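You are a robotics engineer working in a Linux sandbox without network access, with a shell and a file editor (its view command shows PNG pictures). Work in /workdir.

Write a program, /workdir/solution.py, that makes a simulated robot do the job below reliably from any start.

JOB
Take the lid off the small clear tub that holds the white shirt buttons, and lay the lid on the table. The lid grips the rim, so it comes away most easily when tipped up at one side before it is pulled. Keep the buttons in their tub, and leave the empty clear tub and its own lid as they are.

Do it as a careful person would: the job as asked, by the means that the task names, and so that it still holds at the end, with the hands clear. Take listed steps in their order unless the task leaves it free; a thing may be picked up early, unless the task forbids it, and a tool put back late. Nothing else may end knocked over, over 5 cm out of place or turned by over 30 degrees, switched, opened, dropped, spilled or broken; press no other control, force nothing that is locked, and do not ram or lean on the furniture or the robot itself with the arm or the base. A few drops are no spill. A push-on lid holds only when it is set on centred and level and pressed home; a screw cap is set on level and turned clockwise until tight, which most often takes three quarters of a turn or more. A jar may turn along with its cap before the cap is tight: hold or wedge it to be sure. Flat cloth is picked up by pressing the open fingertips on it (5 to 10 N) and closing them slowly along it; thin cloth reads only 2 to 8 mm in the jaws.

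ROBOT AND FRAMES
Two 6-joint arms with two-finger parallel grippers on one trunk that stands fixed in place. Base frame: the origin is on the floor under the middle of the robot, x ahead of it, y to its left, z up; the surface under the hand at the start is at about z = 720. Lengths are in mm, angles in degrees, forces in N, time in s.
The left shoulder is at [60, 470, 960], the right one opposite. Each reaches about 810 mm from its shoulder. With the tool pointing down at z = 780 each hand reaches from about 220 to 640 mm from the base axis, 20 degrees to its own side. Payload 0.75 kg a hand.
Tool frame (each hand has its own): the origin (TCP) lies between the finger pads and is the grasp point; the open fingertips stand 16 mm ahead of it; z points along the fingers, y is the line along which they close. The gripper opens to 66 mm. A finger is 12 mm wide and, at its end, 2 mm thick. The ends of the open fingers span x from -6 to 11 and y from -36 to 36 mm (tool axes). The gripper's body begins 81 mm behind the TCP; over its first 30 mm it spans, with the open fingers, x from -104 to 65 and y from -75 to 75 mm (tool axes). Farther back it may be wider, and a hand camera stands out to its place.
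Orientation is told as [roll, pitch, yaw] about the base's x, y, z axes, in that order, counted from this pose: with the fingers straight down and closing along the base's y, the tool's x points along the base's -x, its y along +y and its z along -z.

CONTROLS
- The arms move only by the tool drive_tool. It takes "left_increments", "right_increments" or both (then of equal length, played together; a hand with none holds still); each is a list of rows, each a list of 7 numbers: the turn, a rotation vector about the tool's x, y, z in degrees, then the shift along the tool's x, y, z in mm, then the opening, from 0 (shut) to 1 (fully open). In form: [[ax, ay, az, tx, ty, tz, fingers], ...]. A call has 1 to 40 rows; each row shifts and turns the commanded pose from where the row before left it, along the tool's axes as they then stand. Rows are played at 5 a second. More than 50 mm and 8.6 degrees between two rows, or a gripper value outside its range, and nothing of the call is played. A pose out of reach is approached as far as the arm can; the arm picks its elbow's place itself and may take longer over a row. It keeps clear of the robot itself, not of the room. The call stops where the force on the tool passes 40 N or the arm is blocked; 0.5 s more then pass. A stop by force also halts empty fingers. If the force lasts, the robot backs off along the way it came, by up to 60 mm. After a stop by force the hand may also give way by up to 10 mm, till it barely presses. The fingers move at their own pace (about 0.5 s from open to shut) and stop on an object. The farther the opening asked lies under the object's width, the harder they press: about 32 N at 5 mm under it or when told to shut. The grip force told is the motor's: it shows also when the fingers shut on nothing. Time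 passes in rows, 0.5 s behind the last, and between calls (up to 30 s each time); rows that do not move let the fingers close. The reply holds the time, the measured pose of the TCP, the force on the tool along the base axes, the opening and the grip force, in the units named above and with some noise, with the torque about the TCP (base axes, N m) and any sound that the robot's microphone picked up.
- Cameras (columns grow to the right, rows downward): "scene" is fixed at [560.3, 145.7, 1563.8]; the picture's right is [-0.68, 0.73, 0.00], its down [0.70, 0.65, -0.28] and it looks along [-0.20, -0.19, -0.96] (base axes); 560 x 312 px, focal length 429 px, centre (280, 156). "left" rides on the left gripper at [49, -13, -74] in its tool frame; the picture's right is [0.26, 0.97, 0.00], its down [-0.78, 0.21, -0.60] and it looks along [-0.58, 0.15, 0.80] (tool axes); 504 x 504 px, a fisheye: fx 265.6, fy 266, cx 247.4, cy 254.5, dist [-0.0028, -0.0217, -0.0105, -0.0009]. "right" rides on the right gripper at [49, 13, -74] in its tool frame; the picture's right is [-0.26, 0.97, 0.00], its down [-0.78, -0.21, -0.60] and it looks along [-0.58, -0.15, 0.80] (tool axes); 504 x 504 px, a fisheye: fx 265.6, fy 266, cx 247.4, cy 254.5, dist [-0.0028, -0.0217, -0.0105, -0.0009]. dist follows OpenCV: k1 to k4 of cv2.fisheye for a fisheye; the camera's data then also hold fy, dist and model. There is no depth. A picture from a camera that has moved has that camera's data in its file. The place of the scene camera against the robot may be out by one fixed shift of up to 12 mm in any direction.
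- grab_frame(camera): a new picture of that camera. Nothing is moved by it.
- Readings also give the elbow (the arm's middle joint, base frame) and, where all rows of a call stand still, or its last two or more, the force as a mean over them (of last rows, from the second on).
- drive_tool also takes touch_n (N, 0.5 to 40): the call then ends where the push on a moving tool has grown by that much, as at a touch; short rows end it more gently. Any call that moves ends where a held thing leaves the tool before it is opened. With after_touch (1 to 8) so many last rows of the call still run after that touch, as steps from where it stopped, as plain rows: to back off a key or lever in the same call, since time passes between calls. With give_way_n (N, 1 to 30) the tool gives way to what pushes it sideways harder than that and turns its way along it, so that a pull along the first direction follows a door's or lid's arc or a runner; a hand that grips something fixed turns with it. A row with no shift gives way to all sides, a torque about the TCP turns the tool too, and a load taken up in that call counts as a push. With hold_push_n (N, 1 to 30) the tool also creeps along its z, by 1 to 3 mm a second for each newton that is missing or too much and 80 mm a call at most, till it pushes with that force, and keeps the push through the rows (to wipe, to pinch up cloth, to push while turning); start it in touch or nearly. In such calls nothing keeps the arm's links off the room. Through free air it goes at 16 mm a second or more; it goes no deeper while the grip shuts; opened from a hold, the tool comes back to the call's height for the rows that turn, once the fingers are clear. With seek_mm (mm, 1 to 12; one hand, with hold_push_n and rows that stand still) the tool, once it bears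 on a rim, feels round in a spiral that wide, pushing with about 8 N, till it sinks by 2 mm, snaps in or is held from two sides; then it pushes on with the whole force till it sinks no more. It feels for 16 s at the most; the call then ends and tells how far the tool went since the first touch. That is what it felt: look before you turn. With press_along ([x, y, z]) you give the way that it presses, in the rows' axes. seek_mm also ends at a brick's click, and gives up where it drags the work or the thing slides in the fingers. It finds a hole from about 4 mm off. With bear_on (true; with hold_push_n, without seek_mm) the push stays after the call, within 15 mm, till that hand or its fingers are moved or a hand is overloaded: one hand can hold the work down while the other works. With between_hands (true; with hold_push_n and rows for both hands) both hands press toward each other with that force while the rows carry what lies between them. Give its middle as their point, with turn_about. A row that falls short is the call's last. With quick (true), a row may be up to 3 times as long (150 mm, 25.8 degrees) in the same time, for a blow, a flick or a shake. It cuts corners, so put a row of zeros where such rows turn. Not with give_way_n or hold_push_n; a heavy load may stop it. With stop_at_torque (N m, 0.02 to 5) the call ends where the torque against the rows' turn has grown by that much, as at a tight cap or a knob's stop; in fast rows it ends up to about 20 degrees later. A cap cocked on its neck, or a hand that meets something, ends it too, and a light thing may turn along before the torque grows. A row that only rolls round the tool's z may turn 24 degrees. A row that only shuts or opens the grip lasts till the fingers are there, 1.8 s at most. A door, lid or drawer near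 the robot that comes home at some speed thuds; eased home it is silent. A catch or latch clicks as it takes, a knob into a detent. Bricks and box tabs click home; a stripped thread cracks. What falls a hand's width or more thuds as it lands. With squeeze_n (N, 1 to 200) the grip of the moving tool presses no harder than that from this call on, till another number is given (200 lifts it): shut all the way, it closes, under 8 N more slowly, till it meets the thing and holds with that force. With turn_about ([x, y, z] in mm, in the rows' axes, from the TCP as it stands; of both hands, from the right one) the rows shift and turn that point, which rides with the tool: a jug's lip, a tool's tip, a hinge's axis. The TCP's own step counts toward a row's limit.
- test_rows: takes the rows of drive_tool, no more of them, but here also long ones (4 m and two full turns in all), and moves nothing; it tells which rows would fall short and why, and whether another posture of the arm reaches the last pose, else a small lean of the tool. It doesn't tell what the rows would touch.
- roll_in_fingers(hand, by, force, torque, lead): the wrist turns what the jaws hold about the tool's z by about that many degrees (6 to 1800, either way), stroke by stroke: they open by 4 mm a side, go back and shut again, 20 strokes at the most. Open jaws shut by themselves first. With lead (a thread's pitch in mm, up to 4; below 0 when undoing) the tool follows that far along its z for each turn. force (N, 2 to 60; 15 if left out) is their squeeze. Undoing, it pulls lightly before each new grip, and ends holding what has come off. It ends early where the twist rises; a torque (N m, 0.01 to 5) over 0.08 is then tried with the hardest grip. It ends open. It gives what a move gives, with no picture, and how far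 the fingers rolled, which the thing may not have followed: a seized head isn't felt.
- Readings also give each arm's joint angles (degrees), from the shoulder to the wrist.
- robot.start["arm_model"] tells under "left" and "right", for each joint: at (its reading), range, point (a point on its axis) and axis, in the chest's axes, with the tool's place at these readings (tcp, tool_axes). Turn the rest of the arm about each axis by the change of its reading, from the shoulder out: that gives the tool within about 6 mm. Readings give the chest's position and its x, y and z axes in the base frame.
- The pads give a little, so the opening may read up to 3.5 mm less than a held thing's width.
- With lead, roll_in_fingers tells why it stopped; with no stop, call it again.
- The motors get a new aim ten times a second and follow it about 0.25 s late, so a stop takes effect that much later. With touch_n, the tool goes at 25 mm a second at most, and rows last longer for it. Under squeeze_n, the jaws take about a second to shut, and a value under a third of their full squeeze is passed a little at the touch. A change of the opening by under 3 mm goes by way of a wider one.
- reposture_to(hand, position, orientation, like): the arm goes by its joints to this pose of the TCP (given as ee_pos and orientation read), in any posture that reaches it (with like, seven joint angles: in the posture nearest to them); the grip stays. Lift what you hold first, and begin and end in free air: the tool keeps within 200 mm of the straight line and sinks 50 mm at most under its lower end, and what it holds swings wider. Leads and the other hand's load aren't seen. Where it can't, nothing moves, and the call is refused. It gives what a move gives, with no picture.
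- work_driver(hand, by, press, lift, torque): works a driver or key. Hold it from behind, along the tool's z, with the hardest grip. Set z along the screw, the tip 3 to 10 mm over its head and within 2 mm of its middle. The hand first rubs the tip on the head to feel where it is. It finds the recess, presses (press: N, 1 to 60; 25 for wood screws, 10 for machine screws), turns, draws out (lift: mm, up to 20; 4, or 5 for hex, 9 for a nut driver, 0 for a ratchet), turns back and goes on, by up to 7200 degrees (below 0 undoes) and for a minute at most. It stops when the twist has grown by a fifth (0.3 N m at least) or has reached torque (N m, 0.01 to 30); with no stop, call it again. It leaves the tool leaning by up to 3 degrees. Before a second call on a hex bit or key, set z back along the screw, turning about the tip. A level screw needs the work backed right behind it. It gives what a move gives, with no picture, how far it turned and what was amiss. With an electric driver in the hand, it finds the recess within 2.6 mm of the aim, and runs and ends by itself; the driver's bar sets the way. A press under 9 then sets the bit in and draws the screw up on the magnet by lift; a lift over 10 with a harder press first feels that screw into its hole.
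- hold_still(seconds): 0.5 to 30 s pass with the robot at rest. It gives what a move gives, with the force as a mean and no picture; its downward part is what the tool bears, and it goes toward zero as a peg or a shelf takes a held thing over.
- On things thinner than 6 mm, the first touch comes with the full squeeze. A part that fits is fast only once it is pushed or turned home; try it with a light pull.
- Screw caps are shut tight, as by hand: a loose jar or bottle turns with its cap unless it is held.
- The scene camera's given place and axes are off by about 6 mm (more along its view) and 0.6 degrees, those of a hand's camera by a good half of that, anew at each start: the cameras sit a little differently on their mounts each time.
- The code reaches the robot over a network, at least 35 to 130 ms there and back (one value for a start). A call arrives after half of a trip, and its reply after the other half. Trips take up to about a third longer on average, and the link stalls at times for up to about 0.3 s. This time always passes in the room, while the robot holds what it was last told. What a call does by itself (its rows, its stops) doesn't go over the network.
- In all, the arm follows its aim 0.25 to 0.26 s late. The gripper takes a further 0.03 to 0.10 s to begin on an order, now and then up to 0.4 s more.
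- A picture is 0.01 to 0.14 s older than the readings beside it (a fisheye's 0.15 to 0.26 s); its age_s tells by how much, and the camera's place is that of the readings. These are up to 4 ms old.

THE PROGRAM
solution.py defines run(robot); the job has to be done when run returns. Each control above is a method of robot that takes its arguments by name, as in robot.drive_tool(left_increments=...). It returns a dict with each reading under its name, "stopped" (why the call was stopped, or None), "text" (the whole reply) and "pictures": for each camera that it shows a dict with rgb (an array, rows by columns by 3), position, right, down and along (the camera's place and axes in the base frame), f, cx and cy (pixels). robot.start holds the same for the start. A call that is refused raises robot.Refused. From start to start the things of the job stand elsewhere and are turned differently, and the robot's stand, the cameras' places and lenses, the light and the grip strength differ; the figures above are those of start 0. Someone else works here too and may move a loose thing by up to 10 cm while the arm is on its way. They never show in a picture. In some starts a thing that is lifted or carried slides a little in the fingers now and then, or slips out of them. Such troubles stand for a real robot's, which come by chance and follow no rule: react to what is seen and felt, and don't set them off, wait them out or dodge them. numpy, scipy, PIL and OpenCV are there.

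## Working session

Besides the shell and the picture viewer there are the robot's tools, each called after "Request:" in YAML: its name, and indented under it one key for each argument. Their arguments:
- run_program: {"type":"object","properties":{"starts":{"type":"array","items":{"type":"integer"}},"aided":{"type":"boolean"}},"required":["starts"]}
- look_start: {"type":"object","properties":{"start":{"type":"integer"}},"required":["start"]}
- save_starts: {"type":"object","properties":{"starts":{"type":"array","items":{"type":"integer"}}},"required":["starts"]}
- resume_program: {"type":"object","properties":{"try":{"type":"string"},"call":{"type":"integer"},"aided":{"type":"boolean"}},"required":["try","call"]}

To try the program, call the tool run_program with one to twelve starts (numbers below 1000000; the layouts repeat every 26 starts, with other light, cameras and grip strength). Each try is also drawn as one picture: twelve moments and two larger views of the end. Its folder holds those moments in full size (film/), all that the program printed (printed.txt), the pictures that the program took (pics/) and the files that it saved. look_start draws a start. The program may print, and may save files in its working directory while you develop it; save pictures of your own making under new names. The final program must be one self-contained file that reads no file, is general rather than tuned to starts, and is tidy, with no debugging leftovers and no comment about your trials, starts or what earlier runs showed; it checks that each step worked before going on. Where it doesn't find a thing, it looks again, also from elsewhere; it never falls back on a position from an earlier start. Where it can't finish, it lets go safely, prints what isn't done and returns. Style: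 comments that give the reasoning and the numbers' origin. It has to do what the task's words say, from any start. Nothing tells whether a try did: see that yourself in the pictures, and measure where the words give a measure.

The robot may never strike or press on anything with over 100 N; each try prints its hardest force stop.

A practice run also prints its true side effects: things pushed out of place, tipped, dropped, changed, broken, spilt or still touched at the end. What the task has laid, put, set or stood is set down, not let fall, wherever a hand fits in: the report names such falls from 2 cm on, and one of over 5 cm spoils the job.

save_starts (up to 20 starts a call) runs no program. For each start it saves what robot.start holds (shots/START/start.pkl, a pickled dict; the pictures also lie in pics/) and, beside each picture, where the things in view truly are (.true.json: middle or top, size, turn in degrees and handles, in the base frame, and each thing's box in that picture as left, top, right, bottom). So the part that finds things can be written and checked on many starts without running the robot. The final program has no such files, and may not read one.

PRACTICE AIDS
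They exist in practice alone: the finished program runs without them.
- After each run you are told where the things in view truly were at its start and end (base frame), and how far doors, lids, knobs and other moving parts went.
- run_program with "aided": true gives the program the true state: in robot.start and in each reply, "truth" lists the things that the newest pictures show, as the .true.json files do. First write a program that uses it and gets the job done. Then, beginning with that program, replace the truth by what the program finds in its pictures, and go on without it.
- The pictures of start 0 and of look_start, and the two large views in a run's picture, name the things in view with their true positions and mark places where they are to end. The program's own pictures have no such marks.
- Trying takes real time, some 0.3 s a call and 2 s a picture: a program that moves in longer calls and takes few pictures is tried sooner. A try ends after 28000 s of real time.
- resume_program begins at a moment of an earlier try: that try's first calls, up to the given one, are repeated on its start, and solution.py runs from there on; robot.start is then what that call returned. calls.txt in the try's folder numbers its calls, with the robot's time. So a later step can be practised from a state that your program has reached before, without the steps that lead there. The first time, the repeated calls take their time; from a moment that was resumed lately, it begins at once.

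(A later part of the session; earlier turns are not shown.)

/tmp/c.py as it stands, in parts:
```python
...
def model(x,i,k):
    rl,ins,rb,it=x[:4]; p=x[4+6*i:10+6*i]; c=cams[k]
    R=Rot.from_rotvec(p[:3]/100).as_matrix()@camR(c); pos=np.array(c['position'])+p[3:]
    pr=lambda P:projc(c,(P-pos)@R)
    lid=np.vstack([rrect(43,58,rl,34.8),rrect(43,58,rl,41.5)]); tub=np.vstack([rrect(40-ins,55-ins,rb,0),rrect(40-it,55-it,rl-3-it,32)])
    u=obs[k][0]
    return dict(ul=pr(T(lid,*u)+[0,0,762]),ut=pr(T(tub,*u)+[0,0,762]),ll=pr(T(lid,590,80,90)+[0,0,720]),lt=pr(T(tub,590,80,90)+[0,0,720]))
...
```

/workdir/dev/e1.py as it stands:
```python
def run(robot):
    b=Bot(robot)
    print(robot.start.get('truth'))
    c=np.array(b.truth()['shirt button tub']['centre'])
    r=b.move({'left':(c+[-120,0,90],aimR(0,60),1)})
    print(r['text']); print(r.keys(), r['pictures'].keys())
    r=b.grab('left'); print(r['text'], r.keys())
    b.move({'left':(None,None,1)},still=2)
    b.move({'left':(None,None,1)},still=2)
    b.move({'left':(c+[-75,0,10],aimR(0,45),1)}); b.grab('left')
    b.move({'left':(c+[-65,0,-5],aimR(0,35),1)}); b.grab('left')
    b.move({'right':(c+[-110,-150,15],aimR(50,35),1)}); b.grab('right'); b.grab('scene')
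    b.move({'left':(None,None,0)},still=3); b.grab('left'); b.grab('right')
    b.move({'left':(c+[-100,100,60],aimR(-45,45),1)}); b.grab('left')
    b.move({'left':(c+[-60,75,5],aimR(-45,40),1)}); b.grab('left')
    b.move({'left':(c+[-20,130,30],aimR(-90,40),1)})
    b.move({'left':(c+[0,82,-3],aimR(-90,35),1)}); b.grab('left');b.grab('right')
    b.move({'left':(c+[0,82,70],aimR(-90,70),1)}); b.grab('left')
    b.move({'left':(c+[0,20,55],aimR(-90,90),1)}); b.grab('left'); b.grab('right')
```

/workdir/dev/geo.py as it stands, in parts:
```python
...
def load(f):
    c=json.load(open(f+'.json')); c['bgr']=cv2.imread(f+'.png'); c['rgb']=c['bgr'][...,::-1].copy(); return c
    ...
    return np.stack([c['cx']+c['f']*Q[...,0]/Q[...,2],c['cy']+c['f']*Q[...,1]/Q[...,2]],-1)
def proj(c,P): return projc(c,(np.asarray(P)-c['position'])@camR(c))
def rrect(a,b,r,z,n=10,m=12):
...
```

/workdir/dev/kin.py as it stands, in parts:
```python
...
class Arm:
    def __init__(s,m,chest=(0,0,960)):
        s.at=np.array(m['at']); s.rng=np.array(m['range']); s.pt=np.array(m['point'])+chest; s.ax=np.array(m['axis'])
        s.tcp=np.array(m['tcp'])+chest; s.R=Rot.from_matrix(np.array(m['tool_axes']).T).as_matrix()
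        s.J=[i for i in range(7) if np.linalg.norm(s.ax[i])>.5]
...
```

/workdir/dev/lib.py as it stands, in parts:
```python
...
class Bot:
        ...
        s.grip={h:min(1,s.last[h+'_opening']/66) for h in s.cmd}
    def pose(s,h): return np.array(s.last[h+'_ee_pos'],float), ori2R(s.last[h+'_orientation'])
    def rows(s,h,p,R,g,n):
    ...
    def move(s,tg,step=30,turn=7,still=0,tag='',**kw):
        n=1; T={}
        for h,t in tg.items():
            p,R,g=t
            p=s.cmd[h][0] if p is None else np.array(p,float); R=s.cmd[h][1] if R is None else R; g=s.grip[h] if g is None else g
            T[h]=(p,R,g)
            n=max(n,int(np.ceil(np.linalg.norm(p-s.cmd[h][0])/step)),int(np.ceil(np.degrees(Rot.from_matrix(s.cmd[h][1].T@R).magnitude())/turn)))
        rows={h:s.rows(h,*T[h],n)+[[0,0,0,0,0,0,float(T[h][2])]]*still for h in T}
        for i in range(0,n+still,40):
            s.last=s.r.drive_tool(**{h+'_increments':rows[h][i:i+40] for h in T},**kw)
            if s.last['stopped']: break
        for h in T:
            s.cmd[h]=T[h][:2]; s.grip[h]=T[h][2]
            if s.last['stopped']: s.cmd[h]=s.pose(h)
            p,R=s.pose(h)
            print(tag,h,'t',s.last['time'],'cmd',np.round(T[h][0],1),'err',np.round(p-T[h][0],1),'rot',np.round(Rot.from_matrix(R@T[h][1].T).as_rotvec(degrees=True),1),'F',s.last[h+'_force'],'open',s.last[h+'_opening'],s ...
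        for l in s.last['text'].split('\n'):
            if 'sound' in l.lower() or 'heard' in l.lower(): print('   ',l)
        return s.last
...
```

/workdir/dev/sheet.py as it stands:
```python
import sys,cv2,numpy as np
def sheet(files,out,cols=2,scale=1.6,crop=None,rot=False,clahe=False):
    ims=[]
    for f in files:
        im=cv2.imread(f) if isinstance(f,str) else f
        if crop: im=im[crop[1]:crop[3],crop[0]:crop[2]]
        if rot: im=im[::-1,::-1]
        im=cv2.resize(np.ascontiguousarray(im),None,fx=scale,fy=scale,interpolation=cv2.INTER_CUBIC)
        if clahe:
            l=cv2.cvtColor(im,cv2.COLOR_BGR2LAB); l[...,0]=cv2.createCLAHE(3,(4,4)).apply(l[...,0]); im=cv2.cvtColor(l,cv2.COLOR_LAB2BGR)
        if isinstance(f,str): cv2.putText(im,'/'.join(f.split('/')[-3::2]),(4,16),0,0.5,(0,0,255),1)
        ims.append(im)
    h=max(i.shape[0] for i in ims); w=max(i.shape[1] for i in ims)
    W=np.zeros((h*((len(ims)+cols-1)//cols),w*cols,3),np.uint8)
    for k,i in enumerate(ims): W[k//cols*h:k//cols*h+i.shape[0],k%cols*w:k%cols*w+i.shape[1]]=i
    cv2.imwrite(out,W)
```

```bash
cd /workdir; cat > dev/core.py <<'E'
import cv2
import numpy as np
from scipy.ndimage import gaussian_filter1d
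from scipy.spatial.transform import Rotation as Rot

LID = (43.0, 58.0, 20.4)
LID_LOW, LID_TOP = 34.9, 41.7
FOOT = (31.8, 46.8, 13.2)
SHOULDER = (37.4, 52.4, 14.8)
SHOULDER_Z = 32.0
TUB_HEIGHT = 42.0
TABLE_Z = 720.0
TIP = np.array([3.8, 0.0, 16.0])
FULL_OPENING = 66.0
FINGER_OUTLINE = np.array([[16.1, 48.7, -20], [9.0, 32.7, 16], [-1.35, 32.7, 16.2], [-20.2, 37.6, -40]])
TOOL_DOWN = np.diag([-1.0, 1.0, -1.0])


def unit(v):
    return v / np.maximum(np.linalg.norm(v, axis=-1, keepdims=True), 1e-9)

def frame(rot=None, at=(0, 0, 0)):
    T = np.eye(4)
    if rot is not None:
        T[:3, :3] = rot
    T[:3, 3] = at
    return T

def shift(x, y=None, z=None):
    return frame(at=x if y is None else (x, y, z))

def turn(rotvec, about=(0, 0, 0)):
    rot = Rot.from_rotvec(rotvec, degrees=True).as_matrix()
    return frame(rot, about - rot @ np.asarray(about, float))

def flat(x, y, yaw, z=0.0):
    return shift(x, y, z) @ turn([0, 0, yaw])

def carry(T, points):
    return np.asarray(points, float) @ T[:3, :3].T + T[:3, 3]

inv = np.linalg.inv

def yaw_of(T):
    return np.degrees(np.arctan2(T[1, 0], T[0, 0]))

def angle_between(A, B):
    return np.degrees(Rot.from_matrix(A[:3, :3].T @ B[:3, :3]).magnitude())

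def tool_pose(tip, heading, dip, roll=0.0):
    h, d = np.radians([heading, dip])
    z = np.array([np.cos(h) * np.cos(d), np.sin(h) * np.cos(d), -np.sin(d)])
    y = np.array([-np.sin(h), np.cos(h), 0.0])
    return frame(np.column_stack([np.cross(y, z), y, z]), tip) @ turn([0, 0, roll]) @ shift(-TIP)

def between(A, B, t):
    rotvec = Rot.from_matrix(A[:3, :3].T @ B[:3, :3]).as_rotvec()
    tip = (1 - t) * carry(A, TIP) + t * carry(B, TIP)
    return frame(A[:3, :3] @ Rot.from_rotvec(t * rotvec).as_matrix(), tip) @ shift(-TIP)


class View:
    def __init__(self, picture):
        self.lens = picture
        self.rgb = np.ascontiguousarray(picture["rgb"], dtype=np.float32)
        axes = np.column_stack([picture["right"], picture["down"], picture["along"]])
        self.pose = frame(Rot.from_matrix(axes).as_matrix(), picture["position"])
        self.usable = np.ones(self.rgb.shape[:2], np.float32)
        if picture.get("model") == "fisheye":
            rows, cols = np.indices(self.usable.shape)
            self.usable[np.hypot(cols - picture["cx"], rows - picture["cy"]) > 262] = 0

    def pixels(self, points):
        lens = self.lens
        q = carry(inv(self.pose), points)
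        if lens.get("model") == "fisheye":
            r = np.hypot(q[..., 0], q[..., 1]) + 1e-9
            angle = np.arctan2(r, q[..., 2])
            scale = angle * (1 + sum(k * angle ** (2 * i + 2) for i, k in enumerate(lens["dist"]))) / r
        else:
            scale = 1 / q[..., 2]
        return q[..., :2] * scale[..., None] * [lens["f"], lens.get("fy", lens["f"])] + [lens["cx"], lens["cy"]]


def sample(image, pixels):
    grid = pixels.reshape(len(pixels), -1, 2).astype(np.float32)
    return cv2.remap(image, grid, None, cv2.INTER_LINEAR).reshape(pixels.shape[:-1] + image.shape[2:])


def ring(shape, z, inset=0.0):
    a, b, r = shape
    points, normals = [], []
    centres = np.array([[1, 1], [-1, 1], [-1, -1], [1, -1], [1, 1]]) * [a - r, b - r]
    for k in range(4):
        for angle in np.radians(90 * k + np.linspace(0, 90, 5)):
            normals.append(np.array([np.cos(angle), np.sin(angle)]))
            points.append(centres[k] + (r - inset) * normals[-1])
        first = points[-1]
        for t in np.linspace(0, 1, 8 if k % 2 else 5)[1:-1]:
            normals.append(normals[-1])
            points.append(first + t * (centres[k + 1] - centres[k]))
    return np.c_[points, np.full(len(points), z)], np.c_[normals, np.zeros(len(points))]

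TOP_RING, OUTWARD = ring(LID, LID_TOP)
LOW_RING = ring(LID, LID_LOW)[0]
FOOT_RING = ring(FOOT, 0.0)[0]
SHOULDER_RING = ring(SHOULDER, SHOULDER_Z)[0]

def links(points):
    return np.stack([points, np.roll(points, -1, 0)], 1)

def facing(low, high, eye):
    low, high = links(low), links(high)
    normal = np.cross(low[:, 1] - low[:, 0], high.mean(1) - low.mean(1))
    return ((eye - low.mean(1)) * normal).sum(1) > 0

def lid_edges(eye):
    near = facing(LOW_RING, TOP_RING, eye)
    sides = near != np.roll(near, 1)
    above, below = eye[2] > LID_TOP, eye[2] < LID_LOW
    top, low = links(TOP_RING), links(LOW_RING)
    return [(top[near], 0.4 if above else 1.0), (low[near], 0.6 if below else 1.0),
            (top[~near & above], 1.0), (low[~near & below], 0.6),
            (np.stack([LOW_RING[sides], TOP_RING[sides]], 1), 1.5)]

def tub_edges(eye):
    near = facing(FOOT_RING, SHOULDER_RING, eye)
    sides = near != np.roll(near, 1)
    low, rise = FOOT_RING[sides], (SHOULDER_RING - FOOT_RING)[sides] / 3
    walls = [(np.stack([low + k * rise, low + (k + 1) * rise], 1), 1.2) for k in range(3)]
    return [(links(FOOT_RING)[near], 0.8)] + walls

PARTS = {"lid": (lid_edges, np.vstack([TOP_RING, LOW_RING])),
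         "tub": (tub_edges, np.vstack([FOOT_RING, SHOULDER_RING]))}

def visible_edges(view, things):
    """things: (kind, pose) from the top down"""
    segments, weights, owners, hulls = [], [], [], []
    for index, (kind, pose) in enumerate(things):
        edges, corners = PARTS[kind]
        for group, weight in edges(carry(inv(pose), view.pose[:3, 3])):
            for segment, middle in zip(group, view.pixels(carry(pose, group.mean(1)))):
                if all(cv2.pointPolygonTest(hull, tuple(middle), True) < -1 for hull in hulls):
                    segments.append(segment)
                    weights.append(weight)
                    owners.append(index)
        hulls.append(cv2.convexHull(view.pixels(carry(pose, corners)).astype(np.float32)))
    return np.array(segments), np.array(weights), np.array(owners)


STEP_PX = 0.5

def edge_profiles(view, ends, reach):
    along = ends[:, 1] - ends[:, 0]
    normal = unit(along)[:, ::-1] * [-1, 1]
    offsets = np.arange(-reach, reach + 0.01, STEP_PX)
    grid = (ends[:, None, None, 0] + np.linspace(0, 1, 12)[:, None, None] * along[:, None, None]
            + offsets[:, None] * normal[:, None, None])
    colour = sample(view.rgb, grid).mean(1)
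    slope = gaussian_filter1d(colour, 0.9 / STEP_PX, axis=1, order=1) / STEP_PX
    usable = sample(view.usable, grid).min(1) > 0.99
    return normal, slope, usable


def edge_evidence(slope, usable):
    size = np.linalg.norm(slope, axis=-1) / np.sqrt(3)
    peak = (size >= np.roll(size, 1, 1)) & (size > np.roll(size, -1, 1)) & usable
    return peak * size ** 2 / (size ** 2 + 1.3 ** 2)


def fit_edges(view, outline, x0, spread, reach, rng, evidence=edge_evidence):
    """outline(x) -> (function x -> pixel ends, weights)"""
    x = np.array(x0, float)
    place, weights = outline(x)
    ends = place(x)
    normal, slope, usable = edge_profiles(view, ends, reach + 4)
    weights = weights * np.clip(np.linalg.norm(ends[:, 1] - ends[:, 0], axis=1) / 8, 0, 1)
    marks = evidence(slope, usable)
    jac = np.array([((place(x + 0.01 * d) - ends).mean(1) * normal).sum(1) / 0.01 for d in np.diag(spread)])
    rows, middle = np.arange(len(ends)), (marks.shape[1] - 1) / 2

    def table(blur):
        smooth = np.minimum(gaussian_filter1d(marks, blur / STEP_PX, axis=1) * blur / STEP_PX * 2.507, 1)
        return np.where(usable, smooth - smooth[usable].mean(), 0) if usable.any() else 0 * smooth

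    def score(u, lookup):
        at = np.clip(middle + u @ jac / STEP_PX, 0, 2 * middle - 1e-6)
        k = at.astype(int)
        value = lookup[rows, k] * (k + 1 - at) + lookup[rows, k + 1] * (at - k)
        return value @ weights - 0.25 * ((u + x / spread) ** 2).sum(-1)

    stiffness = (jac * weights) @ jac.T / weights.sum()
    def jitter(px, n):
        cov = inv(stiffness / px ** 2 + np.eye(len(x)) * max(1, 4 / px))
        return rng.standard_normal((n, len(x))) @ np.linalg.cholesky(cov).T

    count = 6000 if reach > 10 else 800
    swarm = np.vstack([np.zeros(len(x)), jitter(reach / 4, 3 * count)])
    for px in np.geomspace(max(reach / 10, 0.6), 0.08, 16):
        best = swarm[np.argsort(-score(swarm, table(np.clip(1.5 * px, 1.0, 2.5))))[:count // 40]]
        swarm = np.vstack([best, np.repeat(best, 40, 0) + jitter(px, count)])
    lookup = table(1.0)
    values = score(swarm, lookup)
    seen = weights @ usable[:, int(middle)]
    return x + spread * swarm[values.argmax()], values.max() / max(seen, 0.5 * weights.sum())


def finger_edges(opening):
    outline = FINGER_OUTLINE - [0, (FULL_OPENING - opening) / 2, 0]
    segments = []
    for finger in (outline, (outline * [1, -1, 1])[::-1]):
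        for a, b in zip(finger, finger[1:]):
            points = a + np.linspace(0.12, 0.88, 4)[:, None] * (b - a)
            segments.append(links(points)[:-1])
    return np.vstack(segments)


def finger_evidence(slope, usable):
    return edge_evidence(np.maximum(slope, 0) / 5, usable)


def fit_mount(view, tool, opening, rng):
    segments = finger_edges(opening)
    def outline(_):
        return (lambda x: view.pixels(carry(tool, segments - x))), np.full(len(segments), 3.0)
    x = np.zeros(3)
    for reach in (40, 8, 3):
        x, quality = fit_edges(view, outline, x, np.full(3, 4.0), reach, rng, finger_evidence)
    return x, quality


def mask_fingers(view, tool, opening):
    outline = np.vstack([FINGER_OUTLINE, [[-25, 60, -55], [20, 62, -50]]]) - [0, (FULL_OPENING - opening) / 2, 0]
    for side in (1, -1):
        ends = links(outline * [1, side, 1])
        points = ends[:, :1] + np.linspace(0, 1, 8)[:, None] * (ends[:, 1:] - ends[:, :1])
        polygon = np.round(view.pixels(carry(tool, points.reshape(-1, 3)))).astype(np.int32)
        cv2.fillPoly(view.usable, [polygon], 0)
        cv2.polylines(view.usable, [polygon], True, 0, 7)


def fit_stack(view, upper, lower, spread, reaches, rng, lid_on=True):
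    """spread: (shift mm, turn deg, slide mm, slide deg)"""
    pivot = upper[:3, 3]
    def poses(x):
        error = shift(x[:3]) @ turn(x[3:6], pivot)
        return error @ upper, error @ lower @ flat(*x[6:])
    def things(x):
        top, bottom = poses(x)
        return [("lid", top), ("tub", top), ("lid", bottom), ("tub", bottom)][0 if lid_on else 1:]
    def outline(x):
        segments, weights, owners = visible_edges(view, things(x))
        def place(x):
            T = np.array([pose for _, pose in things(x)])[owners]
            return view.pixels(segments @ T[:, :3, :3].transpose(0, 2, 1) + T[:, None, :3, 3])
        return place, weights
    spread = np.repeat(spread, [3, 3, 2, 1]).astype(float)
    x = np.zeros(9)
    for reach in reaches:
        x, quality = fit_edges(view, outline, x, spread, reach, rng)
    return (*poses(x), quality)


class Arm:
    LAG = np.array([[-0.15, -2.8, 0, -0.9, -0.15, -0.35, -0.25], [0.13, -0.2, 0, 0.2, 0.4, 0.45, 0.3]])

    def __init__(self, robot, hand, state, model):
        self.robot, self.hand, self.state = robot, hand, state
        chest = np.array(state["chest position"])
        self.zero, self.limits = np.array(model["at"]), np.array(model["range"])
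        self.points, self.axes = np.array(model["point"]) + chest, np.array(model["axis"])
        self.home = frame(Rot.from_matrix(np.array(model["tool_axes"]).T).as_matrix(), model["tcp"] + chest)
        self.joints = np.flatnonzero(np.linalg.norm(self.axes, axis=1) > 0.5)
        self.lag = self.LAG.copy()
        self.command = self.pose
        self.gap = FULL_OPENING
        self.mount = None

    def read(self, name):
        return np.array(self.state[f"{self.hand}_{name}"], float)

    @property
    def pose(self):
        return frame(Rot.from_euler("xyz", self.read("orientation"), degrees=True).as_matrix() @ TOOL_DOWN,
                     self.read("ee_pos"))

    @property
    def angles(self):
        return self.solve(self.pose, self.read("joint angles"))[0]

    def forward(self, q):
        T, lines = np.eye(4), []
        for j in self.joints:
            lines.append((carry(T, self.points[j]), T[:3, :3] @ self.axes[j]))
            T = T @ turn(self.axes[j] * (q[j] - self.zero[j]), self.points[j])
        return T @ self.home, np.array(lines)

    def solve(self, pose, seed):
        q = np.array(seed, float)
        for _ in range(60):
            T, lines = self.forward(q)
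            miss = np.r_[pose[:3, 3] - T[:3, 3], 200 * Rot.from_matrix(pose[:3, :3] @ T[:3, :3].T).as_rotvec()]
            if np.linalg.norm(miss) < 0.02:
                break
            jac = np.hstack([np.cross(lines[:, 1], T[:3, 3] - lines[:, 0]), 200 * lines[:, 1]])
            step = np.degrees(np.linalg.solve(jac @ jac.T + 25 * np.eye(6), jac @ miss))
            q[self.joints] += step * min(1, 15 / np.abs(step).max())
            q = np.clip(q, *self.limits.T)
        return q, np.linalg.norm(miss)

    def play(self, commands, gap=None, **options):
        self.gap = self.gap if gap is None else gap
        rows = []
        for command in commands:
            parts = int(max(np.linalg.norm(command[:3, 3] - self.command[:3, 3]) / 45, angle_between(command, self.command) / 8)) + 1
            start = self.command
            for k in range(parts):
                pose = between(start, command, (k + 1) / parts)
                step = inv(self.command) @ pose
                rows.append([*Rot.from_matrix(step[:3, :3]).as_rotvec(degrees=True).tolist(), *step[:3, 3].tolist(), float(self.gap / FULL_OPENING)])
                self.command = pose
        for first in range(0, len(rows), 40):
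            self.state.update(self.robot.drive_tool(**{f"{self.hand}_increments": rows[first:first + 40]}, **options))
            for line in self.state["text"].split("\n"):
                if not line.startswith(("left", "right", "chest", "time")): print("    >>", line)
            if self.state["stopped"]:
                print("STOPPED", self.state["stopped"])
                self.command = self.pose
                return False
        return True

    def grip(self, gap, rows=1, **options):
        self.play([self.command] * rows, gap, **options)
        return float(self.read("opening"))

    def follow(self, poses, learn=True, **options):
        q = self.angles
        lag = self.solve(self.command, q)[0] - q
        way = np.zeros(7, int)
        anchor = q.copy()
        commands = []
        for pose in poses:
            target, miss = self.solve(pose, q)
            if miss > 2: print("UNREACHABLE", miss)
            moved = np.abs(target - anchor) > 0.04
            before = way
            way = np.where(moved, np.sign(target - anchor), way).astype(int)
            anchor = np.where(moved, target, anchor)
            lag = np.where(way == 0, lag, self.lag[(way > 0).astype(int), np.arange(7)])
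            if not commands or way[1] != before[1]:
                commands.append(self.forward(q + lag)[0])
            q = target
            commands.append(self.forward(q + lag)[0])
        done = self.play(commands, **options)
        if learn and done:
            self.lag[(way > 0).astype(int), np.arange(7)] += 0.8 * np.clip(q - self.angles, -0.6, 0.6) * (way != 0)
        return done

    def glide(self, pose, mm=20, degrees=5, **options):
        start = self.pose
        n = int(max(np.linalg.norm(carry(pose, TIP) - carry(start, TIP)) / mm, angle_between(start, pose) / degrees)) + 1
        return self.follow([between(start, pose, (k + 1) / n) for k in range(n)], **options)

    def settle(self, pose, within=0.8, tries=4, **options):
        for _ in range(tries):
            self.glide(pose, **options)
            miss = carry(self.pose, TIP) - carry(pose, TIP)
            print("   settle", self.hand, np.round(miss, 1), round(angle_between(pose, self.pose), 1))
            if np.linalg.norm(miss) < within:
                break

    def jump(self, pose, seed):
        q, miss = self.solve(pose, seed)
        self.state.update(self.robot.reposture_to(hand=self.hand, position=pose[:3, 3].tolist(), like=q.tolist(),
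            orientation=Rot.from_matrix(pose[:3, :3] @ TOOL_DOWN).as_euler("xyz", degrees=True).tolist()))
        self.command = pose

    def look(self, rng):
        reply = self.robot.grab_frame(camera=self.hand)
        self.state["truth"] = reply.get("truth")
        view = View(reply["pictures"][self.hand])
        tool, opening = self.pose, float(self.read("opening"))
        if self.mount is None:
            self.mount, quality = fit_mount(view, tool, opening, rng)
            print("mount", self.hand, np.round(self.mount, 1), round(quality, 2))
        view.pose = shift(tool[:3, :3] @ self.mount) @ view.pose
        mask_fingers(view, tool, opening)
        return view
E
cat > dev/dbg.py <<'E'

np.set_printoptions(suppress=True, precision=1, linewidth=200)
def overlay(view, things, S=2, text=''):
    im = cv2.resize(view.rgb[..., ::-1].astype(np.uint8), None, fx=S, fy=S, interpolation=cv2.INTER_CUBIC)
    if things:
        seg, w, own = visible_edges(view, things)
        for s, o in zip(seg, own):
            for p in view.pixels(carry(things[o][1], [s[0], s.mean(0)])):
                cv2.circle(im, tuple(np.round((p + .5) * S - .5).astype(int).tolist()), 1, [(0, 0, 255), (0, 140, 255), (255, 0, 0), (255, 0, 255)][o], -1)
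    cv2.putText(im, text, (100 * S, 60 * S), 0, .6, (0, 0, 255), 2)
    return im
def pstr(T):
    return f"{np.round(T[:3, 3], 1)} {np.round(Rot.from_matrix(T[:3, :3]).as_euler('xyz', degrees=True), 1)}"
def tstr(T):
    z = T[:3, 2]
    return f"tip {np.round(carry(T, TIP), 1)} head {np.degrees(np.arctan2(z[1], z[0])):.1f} dip {-np.degrees(np.arcsin(z[2])):.1f}"
def show_truth(state):
    print('      T:', ' | '.join(f"{x['name'].replace('shirt button ', '')} {[int(v) for v in x['centre']]} y{x['yaw']:.0f} t{x['tilt']}" for x in sorted(state.get('truth') or [], key=lambda x: x['name']) if 'shirt button tub' in x['name'] or 'sorting' in x['name']))
E
cat > /tmp/i.py <<'E'
import sys,glob,time; sys.path.insert(0,'dev')
from geo import load; from sheet import sheet
exec(open('dev/core.py').read()+open('dev/dbg.py').read())
import pickle
rng=np.random.default_rng(0)
for s,y in ((0,79),(2,29),(3,79)):
  st=pickle.load(open(f'shots/{s}/start.pkl','rb')); ims=[]
  for h in ('left','right'):
    a=Arm(None,h,st,st['arm_model'][h]); M=inv(a.pose)@View(st['pictures'][h]).pose
    F=sorted(glob.glob(f'runs/005_start{s}/pics/*{h}.png'))[1:7]
    up,lo=flat(560,y,0,762),flat(590,y+1,90,720)
    for i,f in enumerate(F):
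        t=time.time(); v=View(load(f[:-4])); tool=v.pose@inv(M); op=26 if '025' in f else 66
        m,mq=fit_mount(v,tool,op,rng)
        v.pose=shift(tool[:3,:3]@m)@v.pose; mask_fingers(v,tool,op)
        up,lo,q=fit_stack(v,up,lo,(14,3,2,1.5) if i==0 else (6,2,1,1),(50,14,5,3) if i==0 else (24,8,3),rng)
        print(f[-13:],m,round(mq,2),pstr(up),pstr(inv(up)@lo),round(q,2),round(time.time()-t,1))
        ims.append(overlay(v,[('lid',up),('tub',up),('lid',lo),('tub',lo)])[(200 if h=='left' else 20):(700 if h=='left' else 580),240:740])
  sheet(ims,f'pics/fit{s}.png',cols=4,scale=1)
E
python3 /tmp/i.py
```

```text
/002_left.png [-0.4  0.5  2.9] 0.78 [566.9  79.1 748.4] [2.8 0.6 3.4] [ 31.5   0.8 -42. ] [ 0.   0.  89.6] 0.4 1.2
/010_left.png [-0.3  0.5  2.9] 0.78 [564.2  77.9 750.6] [2.7 0.1 3.7] [ 31.8   0.7 -42. ] [ 0.   0.  89.7] 0.42 0.7
/012_left.png [-0.3  0.6  2.9] 0.72 [557.7  79.3 749.2] [2.8 1.8 3.6] [ 31.3   1.1 -42. ] [ 0.   0.  89.5] 0.42 0.8
/014_left.png [-0.4  0.5  2.9] 0.66 [553.   79.9 746.9] [3.3 3.3 1.7] [ 29.6  -0.4 -42. ] [ 0.   0.  89.6] 0.42 0.8
/022_left.png [-0.3  0.5  2.9] 0.71 [552.8  80.  746.6] [3.4 3.3 1.6] [ 30.  -1. -42.] [ 0.   0.  89.9] 0.46 0.7
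/044_left.png [-0.3  0.5  2.9] 0.68 [553.1  80.4 748. ] [3.1 3.4 1.8] [ 29.6  -0.2 -42. ] [ 0.   0.  89.6] 0.38 0.7
007_right.png [-1.7 -0.8  4.8] 0.54 [555.9  87.4 777.9] [ 1.9 -0.3 -1.2] [ 29.6   1.6 -42. ] [ 0.  0. 90.] 0.32 1.3
017_right.png [-1.7 -0.9  4.5] 0.57 [554.2  84.3 778.3] [ 3.  -0.1 -1.3] [ 30.5   1.3 -42. ] [ 0.   0.  90.1] 0.33 0.8
019_right.png [-1.9 -0.8  5. ] 0.52 [554.3  83.1 776.7] [ 3.2 -0.2 -0.8] [ 30.5   1.2 -42. ] [ 0.   0.  89.4] 0.38 0.9
021_right.png [-1.9 -0.8  5.2] 0.51 [558.7  75.6 774.1] [ 2.3 -1.2 -1.2] [ 29.9   0.1 -42. ] [ 0.   0.  89.2] 0.37 0.8
025_right.png [-2.6 -1.2  6. ] 0.56 [558.9  75.1 773.5] [ 2.4 -1.1 -1.2] [ 29.8   0.1 -42. ] [ 0.   0.  89.1] 0.37 0.8
087_right.png [-1.7 -0.9  4.6] 0.66 [564.9  79.4 773.5] [ 3.7 -0.1 -2.4] [ 29.3   0.6 -42. ] [ 0.   0.  88.6] 0.19 0.8
/002_left.png [0.1 0.  0.4] 0.73 [552.8  26.4 754.3] [ 0.7  1.8 -2.3] [ 31.4   1.2 -42. ] [ 0.   0.  89.8] 0.41 1.1
/010_left.png [0.1 0.  0.4] 0.73 [554.   28.3 756.4] [ 1.   2.  -2.3] [ 32.   1. -42.] [ 0.   0.  89.5] 0.4 0.7
/012_left.png [0.1 0.  0.4] 0.72 [553.8  25.  761. ] [-0.1  0.5 -1.6] [ 31.5   2.1 -42. ] [ 0.   0.  89.5] 0.43 0.7
/014_left.png [0.  0.  0.4] 0.72 [555.3  25.7 765.7] [-0.7  0.2 -2.6] [ 31.5   1.  -42. ] [ 0.  0. 89.] 0.41 0.8
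/022_left.png [0.1 0.  0.4] 0.68 [555.   26.4 765.3] [-0.6  0.3 -2.8] [ 29.9  -0.1 -42. ] [ 0.   0.  89.7] 0.45 0.8
/044_left.png [0.  0.  0.5] 0.71 [554.8  26.6 764.8] [-0.6  0.4 -2.8] [ 29.5  -0.2 -42. ] [ 0.   0.  89.7] 0.44 0.7
007_right.png [-0.8  0.1  2. ] 0.55 [562.3  28.  768.4] [ 0.5 -0.1 -1.4] [ 29.5   1.9 -42. ] [ 0.   0.  89.4] 0.34 1.2
017_right.png [-0.7  0.1  1.9] 0.68 [560.9  26.4 768.8] [ 1.7  0.4 -1.6] [ 30.7   1.1 -42. ] [ 0.   0.  89.9] 0.34 0.8
019_right.png [-0.7  0.   1.8] 0.63 [561.9  26.5 768.2] [ 1.8  0.4 -1.5] [ 30.3   0.9 -42. ] [ 0.   0.  89.6] 0.4 0.8
021_right.png [-0.8  0.1  2. ] 0.54 [563.1  21.1 765.5] [ 1.6 -0.1 -1.2] [ 30.   -0.2 -42. ] [ 0.   0.  89.1] 0.4 0.8
025_right.png [-1.3 -0.2  2.8] 0.55 [563.5  23.3 766. ] [ 1.5 -0.2 -1.3] [ 29.6  -0.3 -42. ] [ 0.   0.  89.2] 0.42 0.8
087_right.png [-0.6  0.1  1.7] 0.72 [556.3  28.4 768.4] [ 1.3  1.2 -0.3] [ 30.1   0.7 -42. ] [ 0.   0.  89.7] 0.4 0.7
/002_left.png [ 5.2 -0.1 -3. ] 0.78 [553.8  87.5 743.2] [ 4.9  1.  -0.9] [ 30.6   0.2 -42. ] [ 0.   0.  89.9] 0.36 1.1
/010_left.png [ 5.2 -0.1 -3. ] 0.79 [555.   83.5 746.3] [ 4.5  0.8 -0.9] [ 30.4   0.4 -42. ] [ 0.   0.  89.8] 0.42 0.7
/012_left.png [ 5.2 -0.1 -3.1] 0.77 [543.9  74.1 746. ] [ 3.5  1.9 -1.3] [ 31.3   1.  -42. ] [ 0.   0.  89.2] 0.42 0.8
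/014_left.png [ 5.2 -0.1 -3.1] 0.76 [541.1  70.6 748. ] [ 2.9  2.2 -2.4] [ 29.4   0.5 -42. ] [ 0.   0.  90.3] 0.41 0.7
/022_left.png [ 5.2 -0.1 -3.1] 0.76 [540.7  70.2 747.9] [ 2.8  2.3 -2.4] [ 29.5   0.  -42. ] [ 0.   0.  90.3] 0.43 0.7
/044_left.png [ 5.2 -0.1 -3.1] 0.72 [540.7  70.4 747.1] [ 3.   2.3 -2.6] [ 29.4   0.  -42. ] [ 0.   0.  90.5] 0.42 0.8
007_right.png [-0.4  3.1 -3.4] 0.6 [542.2  95.9 769.3] [-0.7 -3.   3.1] [ 30.4   1.2 -42. ] [ 0.   0.  89.9] 0.31 1.2
017_right.png [-0.5  3.2 -3.1] 0.69 [540.1  97.  769. ] [-0.2 -2.4  3.5] [ 30.6   0.6 -42. ] [ 0.  0. 90.] 0.38 0.8
019_right.png [-0.5  3.2 -3.2] 0.63 [538.   95.8 767.7] [ 0.1 -2.6  3.8] [ 30.7   1.2 -42. ] [ 0.   0.  89.8] 0.43 0.9
021_right.png [-0.6  3.2 -3.5] 0.44 [548.6  88.8 772. ] [-1.4 -4.   2.3] [ 30.6   0.5 -42. ] [ 0.   0.  89.6] 0.39 0.8
025_right.png [-1.5  2.9 -1.8] 0.48 [549.7  90.9 771.9] [-1.3 -4.   2.4] [ 30.5   0.4 -42. ] [ 0.   0.  89.5] 0.37 0.8
087_right.png [-0.5  3.2 -3.4] 0.6 [554.   90.7 757.2] [-0.3 -1.7  4.1] [ 29.9   0.5 -42. ] [ 0.   0.  89.3] 0.12 0.7
```

View /workdir/pics/fit0.png

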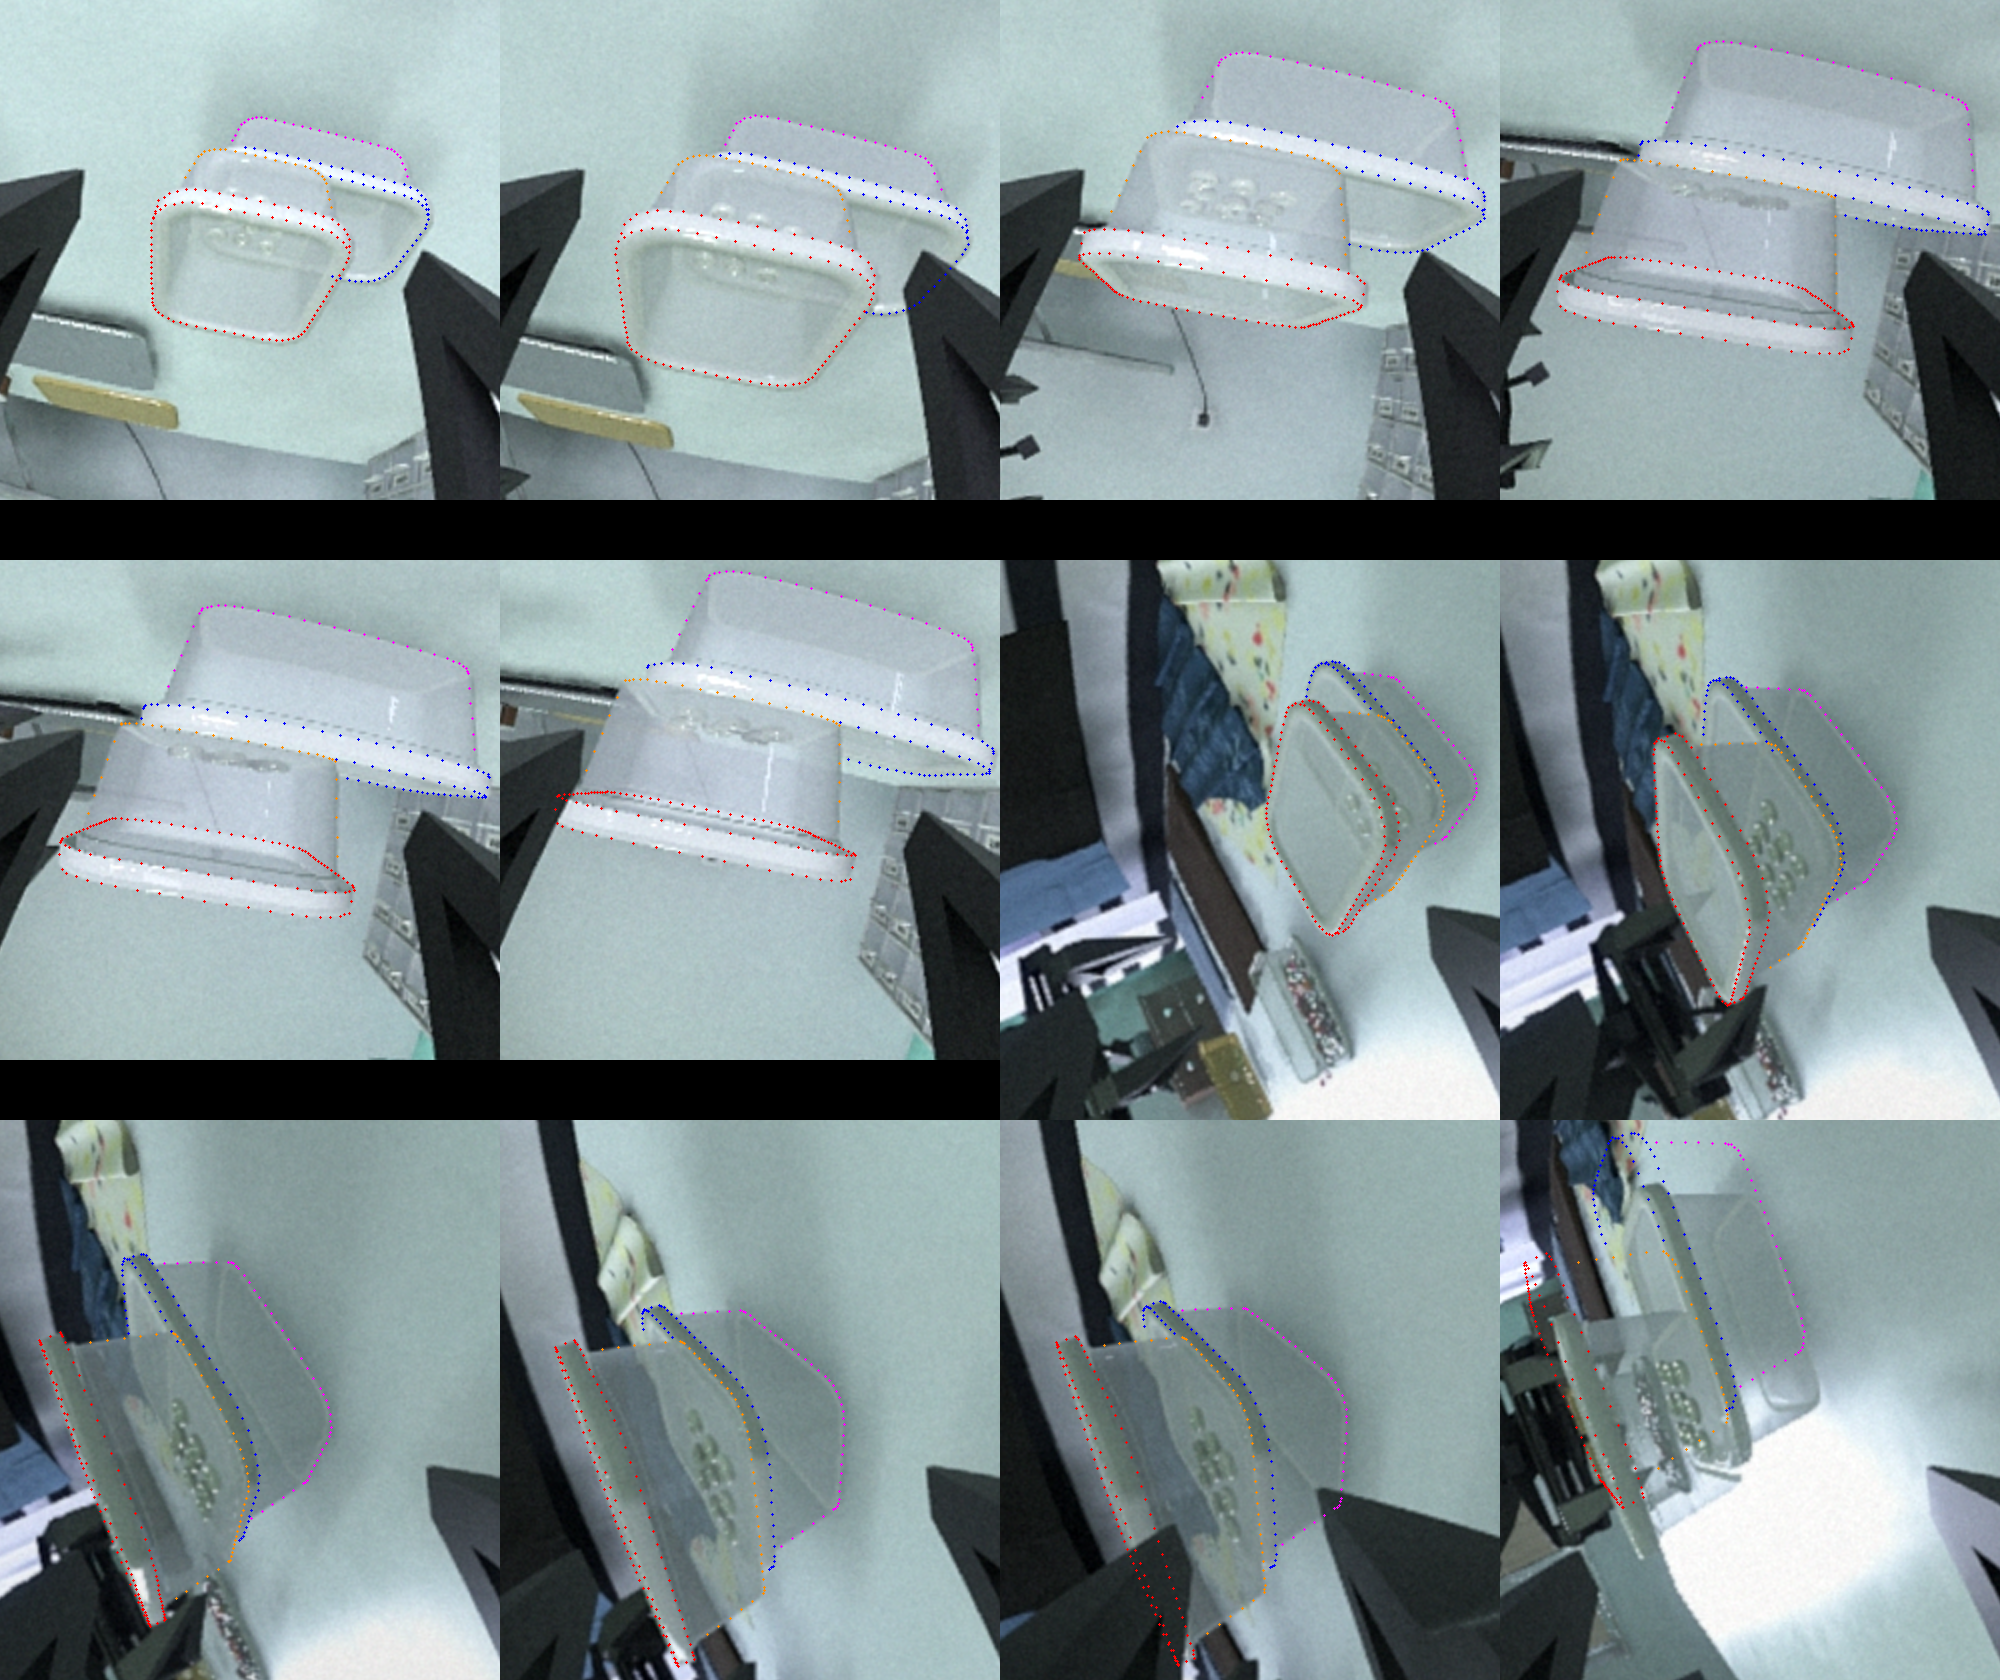

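```bash
cd /workdir; cat > dev/x.py <<'E'

class X:
    def __init__(s, robot):
        s.robot=robot; s.rng=np.random.default_rng(0); s.state=dict(robot.start); s.n=0
        s.L,s.R=[Arm(robot,h,s.state,MODEL[h] if MODEL else robot.start['arm_model'][h]) for h in ('left','right')]
    def see(s,a,wide=False,fit=True):
        v=a.look(s.rng); q=0
        if fit: a.up,a.lo,q=fit_stack(v,a.up,a.lo,(14,3,2,1.5) if wide else (6,2,2,2),(50,14,5,3) if wide else (24,8,3),s.rng)
        s.n+=1
        print(f'see{s.n}',a.hand,round(q,2),pstr(a.up),'lo',pstr(inv(a.up)@a.lo),tstr(inv(a.up)@a.pose),'open',a.read('opening'),a.read('grip_force'),'F',a.read('force'))
        show_truth(s.state)
        cv2.imwrite(f'v{s.n:02d}.jpg',overlay(v,[('lid',a.up),('tub',a.up),('lid',a.lo),('tub',a.lo)] if fit else None))
    def dump(s):
        import pickle
        pickle.dump({a.hand:{k:getattr(a,k,None) for k in ('lag','command','gap','mount','up','lo')} for a in (s.L,s.R)},open(f'state{s.n:02d}.pkl','wb'))
        print('dump',s.n,s.state['time'])
    def restore(s,d):
        for a in (s.L,s.R):
            for k,v in d[a.hand].items(): setattr(a,k,np.array(v) if isinstance(v,list) else v)
MODEL=None
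E
cat > dev/e3.py <<'E'
def run(robot):
    x=X(robot); L,R=x.L,x.R
    c=[t for t in robot.start['truth'] if t['name']=='shirt button tub'][0]['centre']
    for a in (L,R): a.up,a.lo=flat(c[0],c[1],0,762),flat(c[0]+30,c[1]+1,90,720)
    L.jump(L.up@tool_pose([0,120,100],-90,55),[25,55,0,61,40,55,-86]); x.see(L,True)
    R.jump(R.up@tool_pose([-100,-115,125],45,20,-90),[48,54,0,84,6,-30,-94]); x.see(R,True)
    L.glide(L.up@tool_pose([0,85,25],-90,30)); x.see(L,True)
    R.glide(R.up@tool_pose([-65,-80,55],45,18,-90)); x.see(R); x.dump()
    L.settle(L.up@tool_pose([0,65,9],-90,30)); x.see(L)
    L.settle(L.up@tool_pose([0,55,9],-90,30),mm=4); x.see(L); x.dump()
    L.settle(L.up@tool_pose([0,41,9],-90,30),mm=3,tries=2); x.see(L)
    L.grip(0,3); x.see(L)
    R.grip(30)
    R.settle(R.up@tool_pose([-23-32*.707,-38-32*.707,38],45,18,-90)); x.see(R); x.dump()
    R.settle(R.up@tool_pose([-23-26*.707,-38-26*.707,38],45,18,-90),mm=3); x.see(R); x.dump()
    L.glide(shift(0,0,12)@L.pose,mm=3); x.see(L); x.see(R,fit=False)
E
cat dev/core.py dev/dbg.py dev/x.py dev/e3.py > solution.py
cat > dev/vs.py <<'E'
import sys,glob; sys.path.insert(0,'/workdir/dev')
from sheet import *
d=sorted(glob.glob('/workdir/runs/'+(sys.argv[1] if len(sys.argv)>1 and sys.argv[1]!='-' else '*')))[-1]
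f=sorted(glob.glob(d+'/v*.jpg'))
if len(sys.argv)>2: f=eval('f['+sys.argv[2]+']')
ims=[]
for x in f:
    im=cv2.imread(x)
    im=im[100:760,170:830].copy() if im.shape[0]>900 else cv2.resize(im,(660,368))
    cv2.putText(im,x[-7:-4],(4,20),0,.7,(0,0,255),2); ims.append(im)
sheet(ims,'/workdir/pics/a.png',cols=3 if len(ims)<=9 else 4,scale=.85 if len(ims)<=9 else .65)
E
```

```text
(no output)
```

Request:
run_program:
  starts: [0]
  aided: true

```text
start 0: the program ran to its end; ended at 45 s after 35 calls; force stops 0; side effects: none; picture: runs/006_start0/film.png
truly, at the start (base frame, mm): shirt button tub middle [560.0, 79.0, 782.0], turned 0.0 degrees; white table top [570.0, 165.0, 720.0], turned -90.0 degrees; shirt button tub lid middle [560.0, 79.0, 801.0], turned 0.0 degrees; 12.5 mm flower button middle [506.0, 403.0, 730.0], turned 52.0 degrees; 15 mm domed button middle [486.0, 411.0, 727.0], turned -26.0 degrees; 15 mm domed button middle [499.0, 412.0, 729.0], turned 84.0 degrees; 12.5 mm button middle [508.0, 415.0, 730.0], turned -54.0 degrees; 15 mm button middle [498.0, 424.0, 730.0], turned 48.0 degrees; 10 mm button middle [486.0, 430.0, 728.0], turned -159.0 degrees; 15 mm flower button middle [515.0, 426.0, 730.0], turned 102.0 degrees; 12.5 mm flower button middle [486.0, 442.0, 728.0], turned -63.0 degrees; sorting tub lid middle [590.0, 80.0, 758.0], turned -90.0 degrees; 15 mm flower button middle [519.0, 437.0, 733.0], turned -81.0 degrees; 12.5 mm flower button middle [495.0, 440.0, 726.0], turned 36.0 degrees; mixed button tub middle [543.0, 433.0, 745.0], turned -93.0 degrees; 12.5 mm domed button middle [504.0, 446.0, 730.0], turned 135.0 degrees
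truly, at the end (base frame, mm): shirt button tub middle [560.0, 59.0, 782.0], turned -5.0 degrees; white table top [570.0, 165.0, 720.0], turned -90.0 degrees; 11 mm shirt button middle [550.0, 82.0, 766.0], turned -10.0 degrees; 11 mm shirt button middle [563.0, 80.0, 766.0], turned 47.0 degrees; 11 mm shirt button middle [543.0, 46.0, 766.0], turned -10.0 degrees; 11 mm shirt button middle [577.0, 77.0, 766.0], turned 78.0 degrees; shirt button tub lid middle [560.0, 59.0, 801.0], turned -5.0 degrees; sorting tub lid middle [590.0, 80.0, 758.0], turned -90.0 degrees; 11 mm shirt button middle [548.0, 66.0, 766.0], turned -13.0 degrees; 11 mm shirt button middle [557.0, 47.0, 766.0], turned 68.0 degrees; 11 mm shirt button middle [561.0, 60.0, 766.0], turned 54.0 degrees; 11 mm shirt button middle [574.0, 62.0, 766.0], turned 39.0 degrees; 11 mm shirt button middle [572.0, 43.0, 766.0], turned 36.0 degrees; sorting tub middle [590.0, 80.0, 740.0], turned -90.0 degrees; mixed button tub middle [543.0, 433.0, 745.0], turned -93.0 degrees; mixed button tub lid middle [547.0, 437.0, 723.0], turned -93.0 degrees
truly, parts that move: scale tare button slides from 0 (shut) to 2 (open) mm: -0 at the start, -0 to -0 on the way, -0 at the end
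ip [ 0.3 54.7  8.2] head -90.2 dip 30.1 open 66.1 0.0 F [ 18.9  -4.9 -11.7]
      T: tub [560, 79, 782] y0 t0 | tub lid [560, 79, 801] y0 t0 | sorting tub [590, 80, 740] y-90 t0 | sorting tub lid [590, 80, 758] y-90 t0
dump 6 22.8
   settle left [ 1.9 -1.  -0. ] 0.3
   settle left [-0.6 -0.3 -0.6] 0.5
see7 left 0.36 [555.3  72.8 749.5] [3.2 2.6 6. ] lo [ 28.5   3.9 -42. ] [ 0.   0.  86.9] tip [ 1.2 47.3  8. ] head -93.0 dip 30.2 open 66.1 0.1 F [ 19.4  -7.6 -11.7]
      T: tub [562, 71, 782] y3 t0 | tub lid [562, 71, 800] y3 t0 | sorting tub [590, 80, 740] y-90 t0 | sorting tub lid [590, 80, 758] y-90 t0
see8 left 0.39 [552.8  72.  749.3] [3.6 2.2 7.2] lo [ 31.4   3.7 -42. ] [ 0.   0.  86.5] tip [ 4.1 48.8  8.4] head -94.5 dip 30.0 open 0.0 24.8 F [ 15.4  -6.8 -10.6]
      T: tub [560, 59, 782] y-5 t0 | tub lid [560, 59, 801] y-5 t0 | sorting tub [590, 80, 740] y-90 t0 | sorting tub lid [590, 80, 758] y-90 t0
   settle right [-0.9 -0.3 -2. ] 0.6
   settle right [ 0.4  0.4 -1.8] 0.3
   settle right [ 1.2  0.1 -0.2] 0.3
   settle right [ 0.4 -0.9  0.5] 0.2
see9 right 0.21 [554.2  86.1 775.9] [ 2.3  0.1 -3.6] lo [ 28.8  -0.6 -42. ] [ 0.   0.  91.8] tip [-42.1 -66.   38.4] head 48.1 dip 17.2 open 30.1 0.1 F [ 11.3  14.1 -11.7]
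      T: tub [560, 59, 782] y-5 t0 | tub lid [560, 59, 801] y-5 t0 | sorting tub [590, 80, 740] y-90 t0 | sorting tub lid [590, 80, 758] y-90 t0
dump 9 35.3
   settle right [-0.4 -1.4 -3.9] 0.3
   settle right [-0.   0.9  0.4] 0.3
   settle right [-0.8 -0.1 -0.8] 0.2
   settle right [-1.  -0.2  1.5] 0.1
see10 right 0.19 [554.   88.3 775.7] [ 1.5 -0.1 -5.3] lo [ 30.2  -3.6 -42. ] [ 0.   0.  92.9] tip [-40.  -60.5  39. ] head 47.0 dip 17.6 open 30.1 0.0 F [-3.7 -3.3 -8.9]
      T: tub [560, 59, 782] y-5 t0 | tub lid [560, 59, 801] y-5 t0 | sorting tub [590, 80, 740] y-90 t0 | sorting tub lid [590, 80, 758] y-90 t0
dump 10 41.4
see11 left 0.36 [553.3  71.4 749.6] [3.1 2.5 6.9] lo [ 30.4   5.6 -42. ] [ 0.   0.  85.7] tip [ 1.7 50.9 23.4] head -94.0 dip 30.4 open 0.0 24.6 F [ 18.7  -7.4 -11.1]
      T: tub [560, 59, 782] y-5 t0 | tub lid [560, 59, 801] y-5 t0 | sorting tub [590, 80, 740] y-90 t0 | sorting tub lid [590, 80, 758] y-90 t0
see12 right 0 [554.   88.3 775.7] [ 1.5 -0.1 -5.3] lo [ 30.2  -3.6 -42. ] [ 0.   0.  92.9] tip [-39.4 -59.2  41.2] head 47.1 dip 17.3 open 30.1 0.0 F [-5.5 -3.7 -5.7]
      T: tub [560, 59, 782] y-5 t0 | tub lid [560, 59, 801] y-5 t0 | sorting tub [590, 80, 740] y-90 t0 | sorting tub lid [590, 80, 758] y-90 t0
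```

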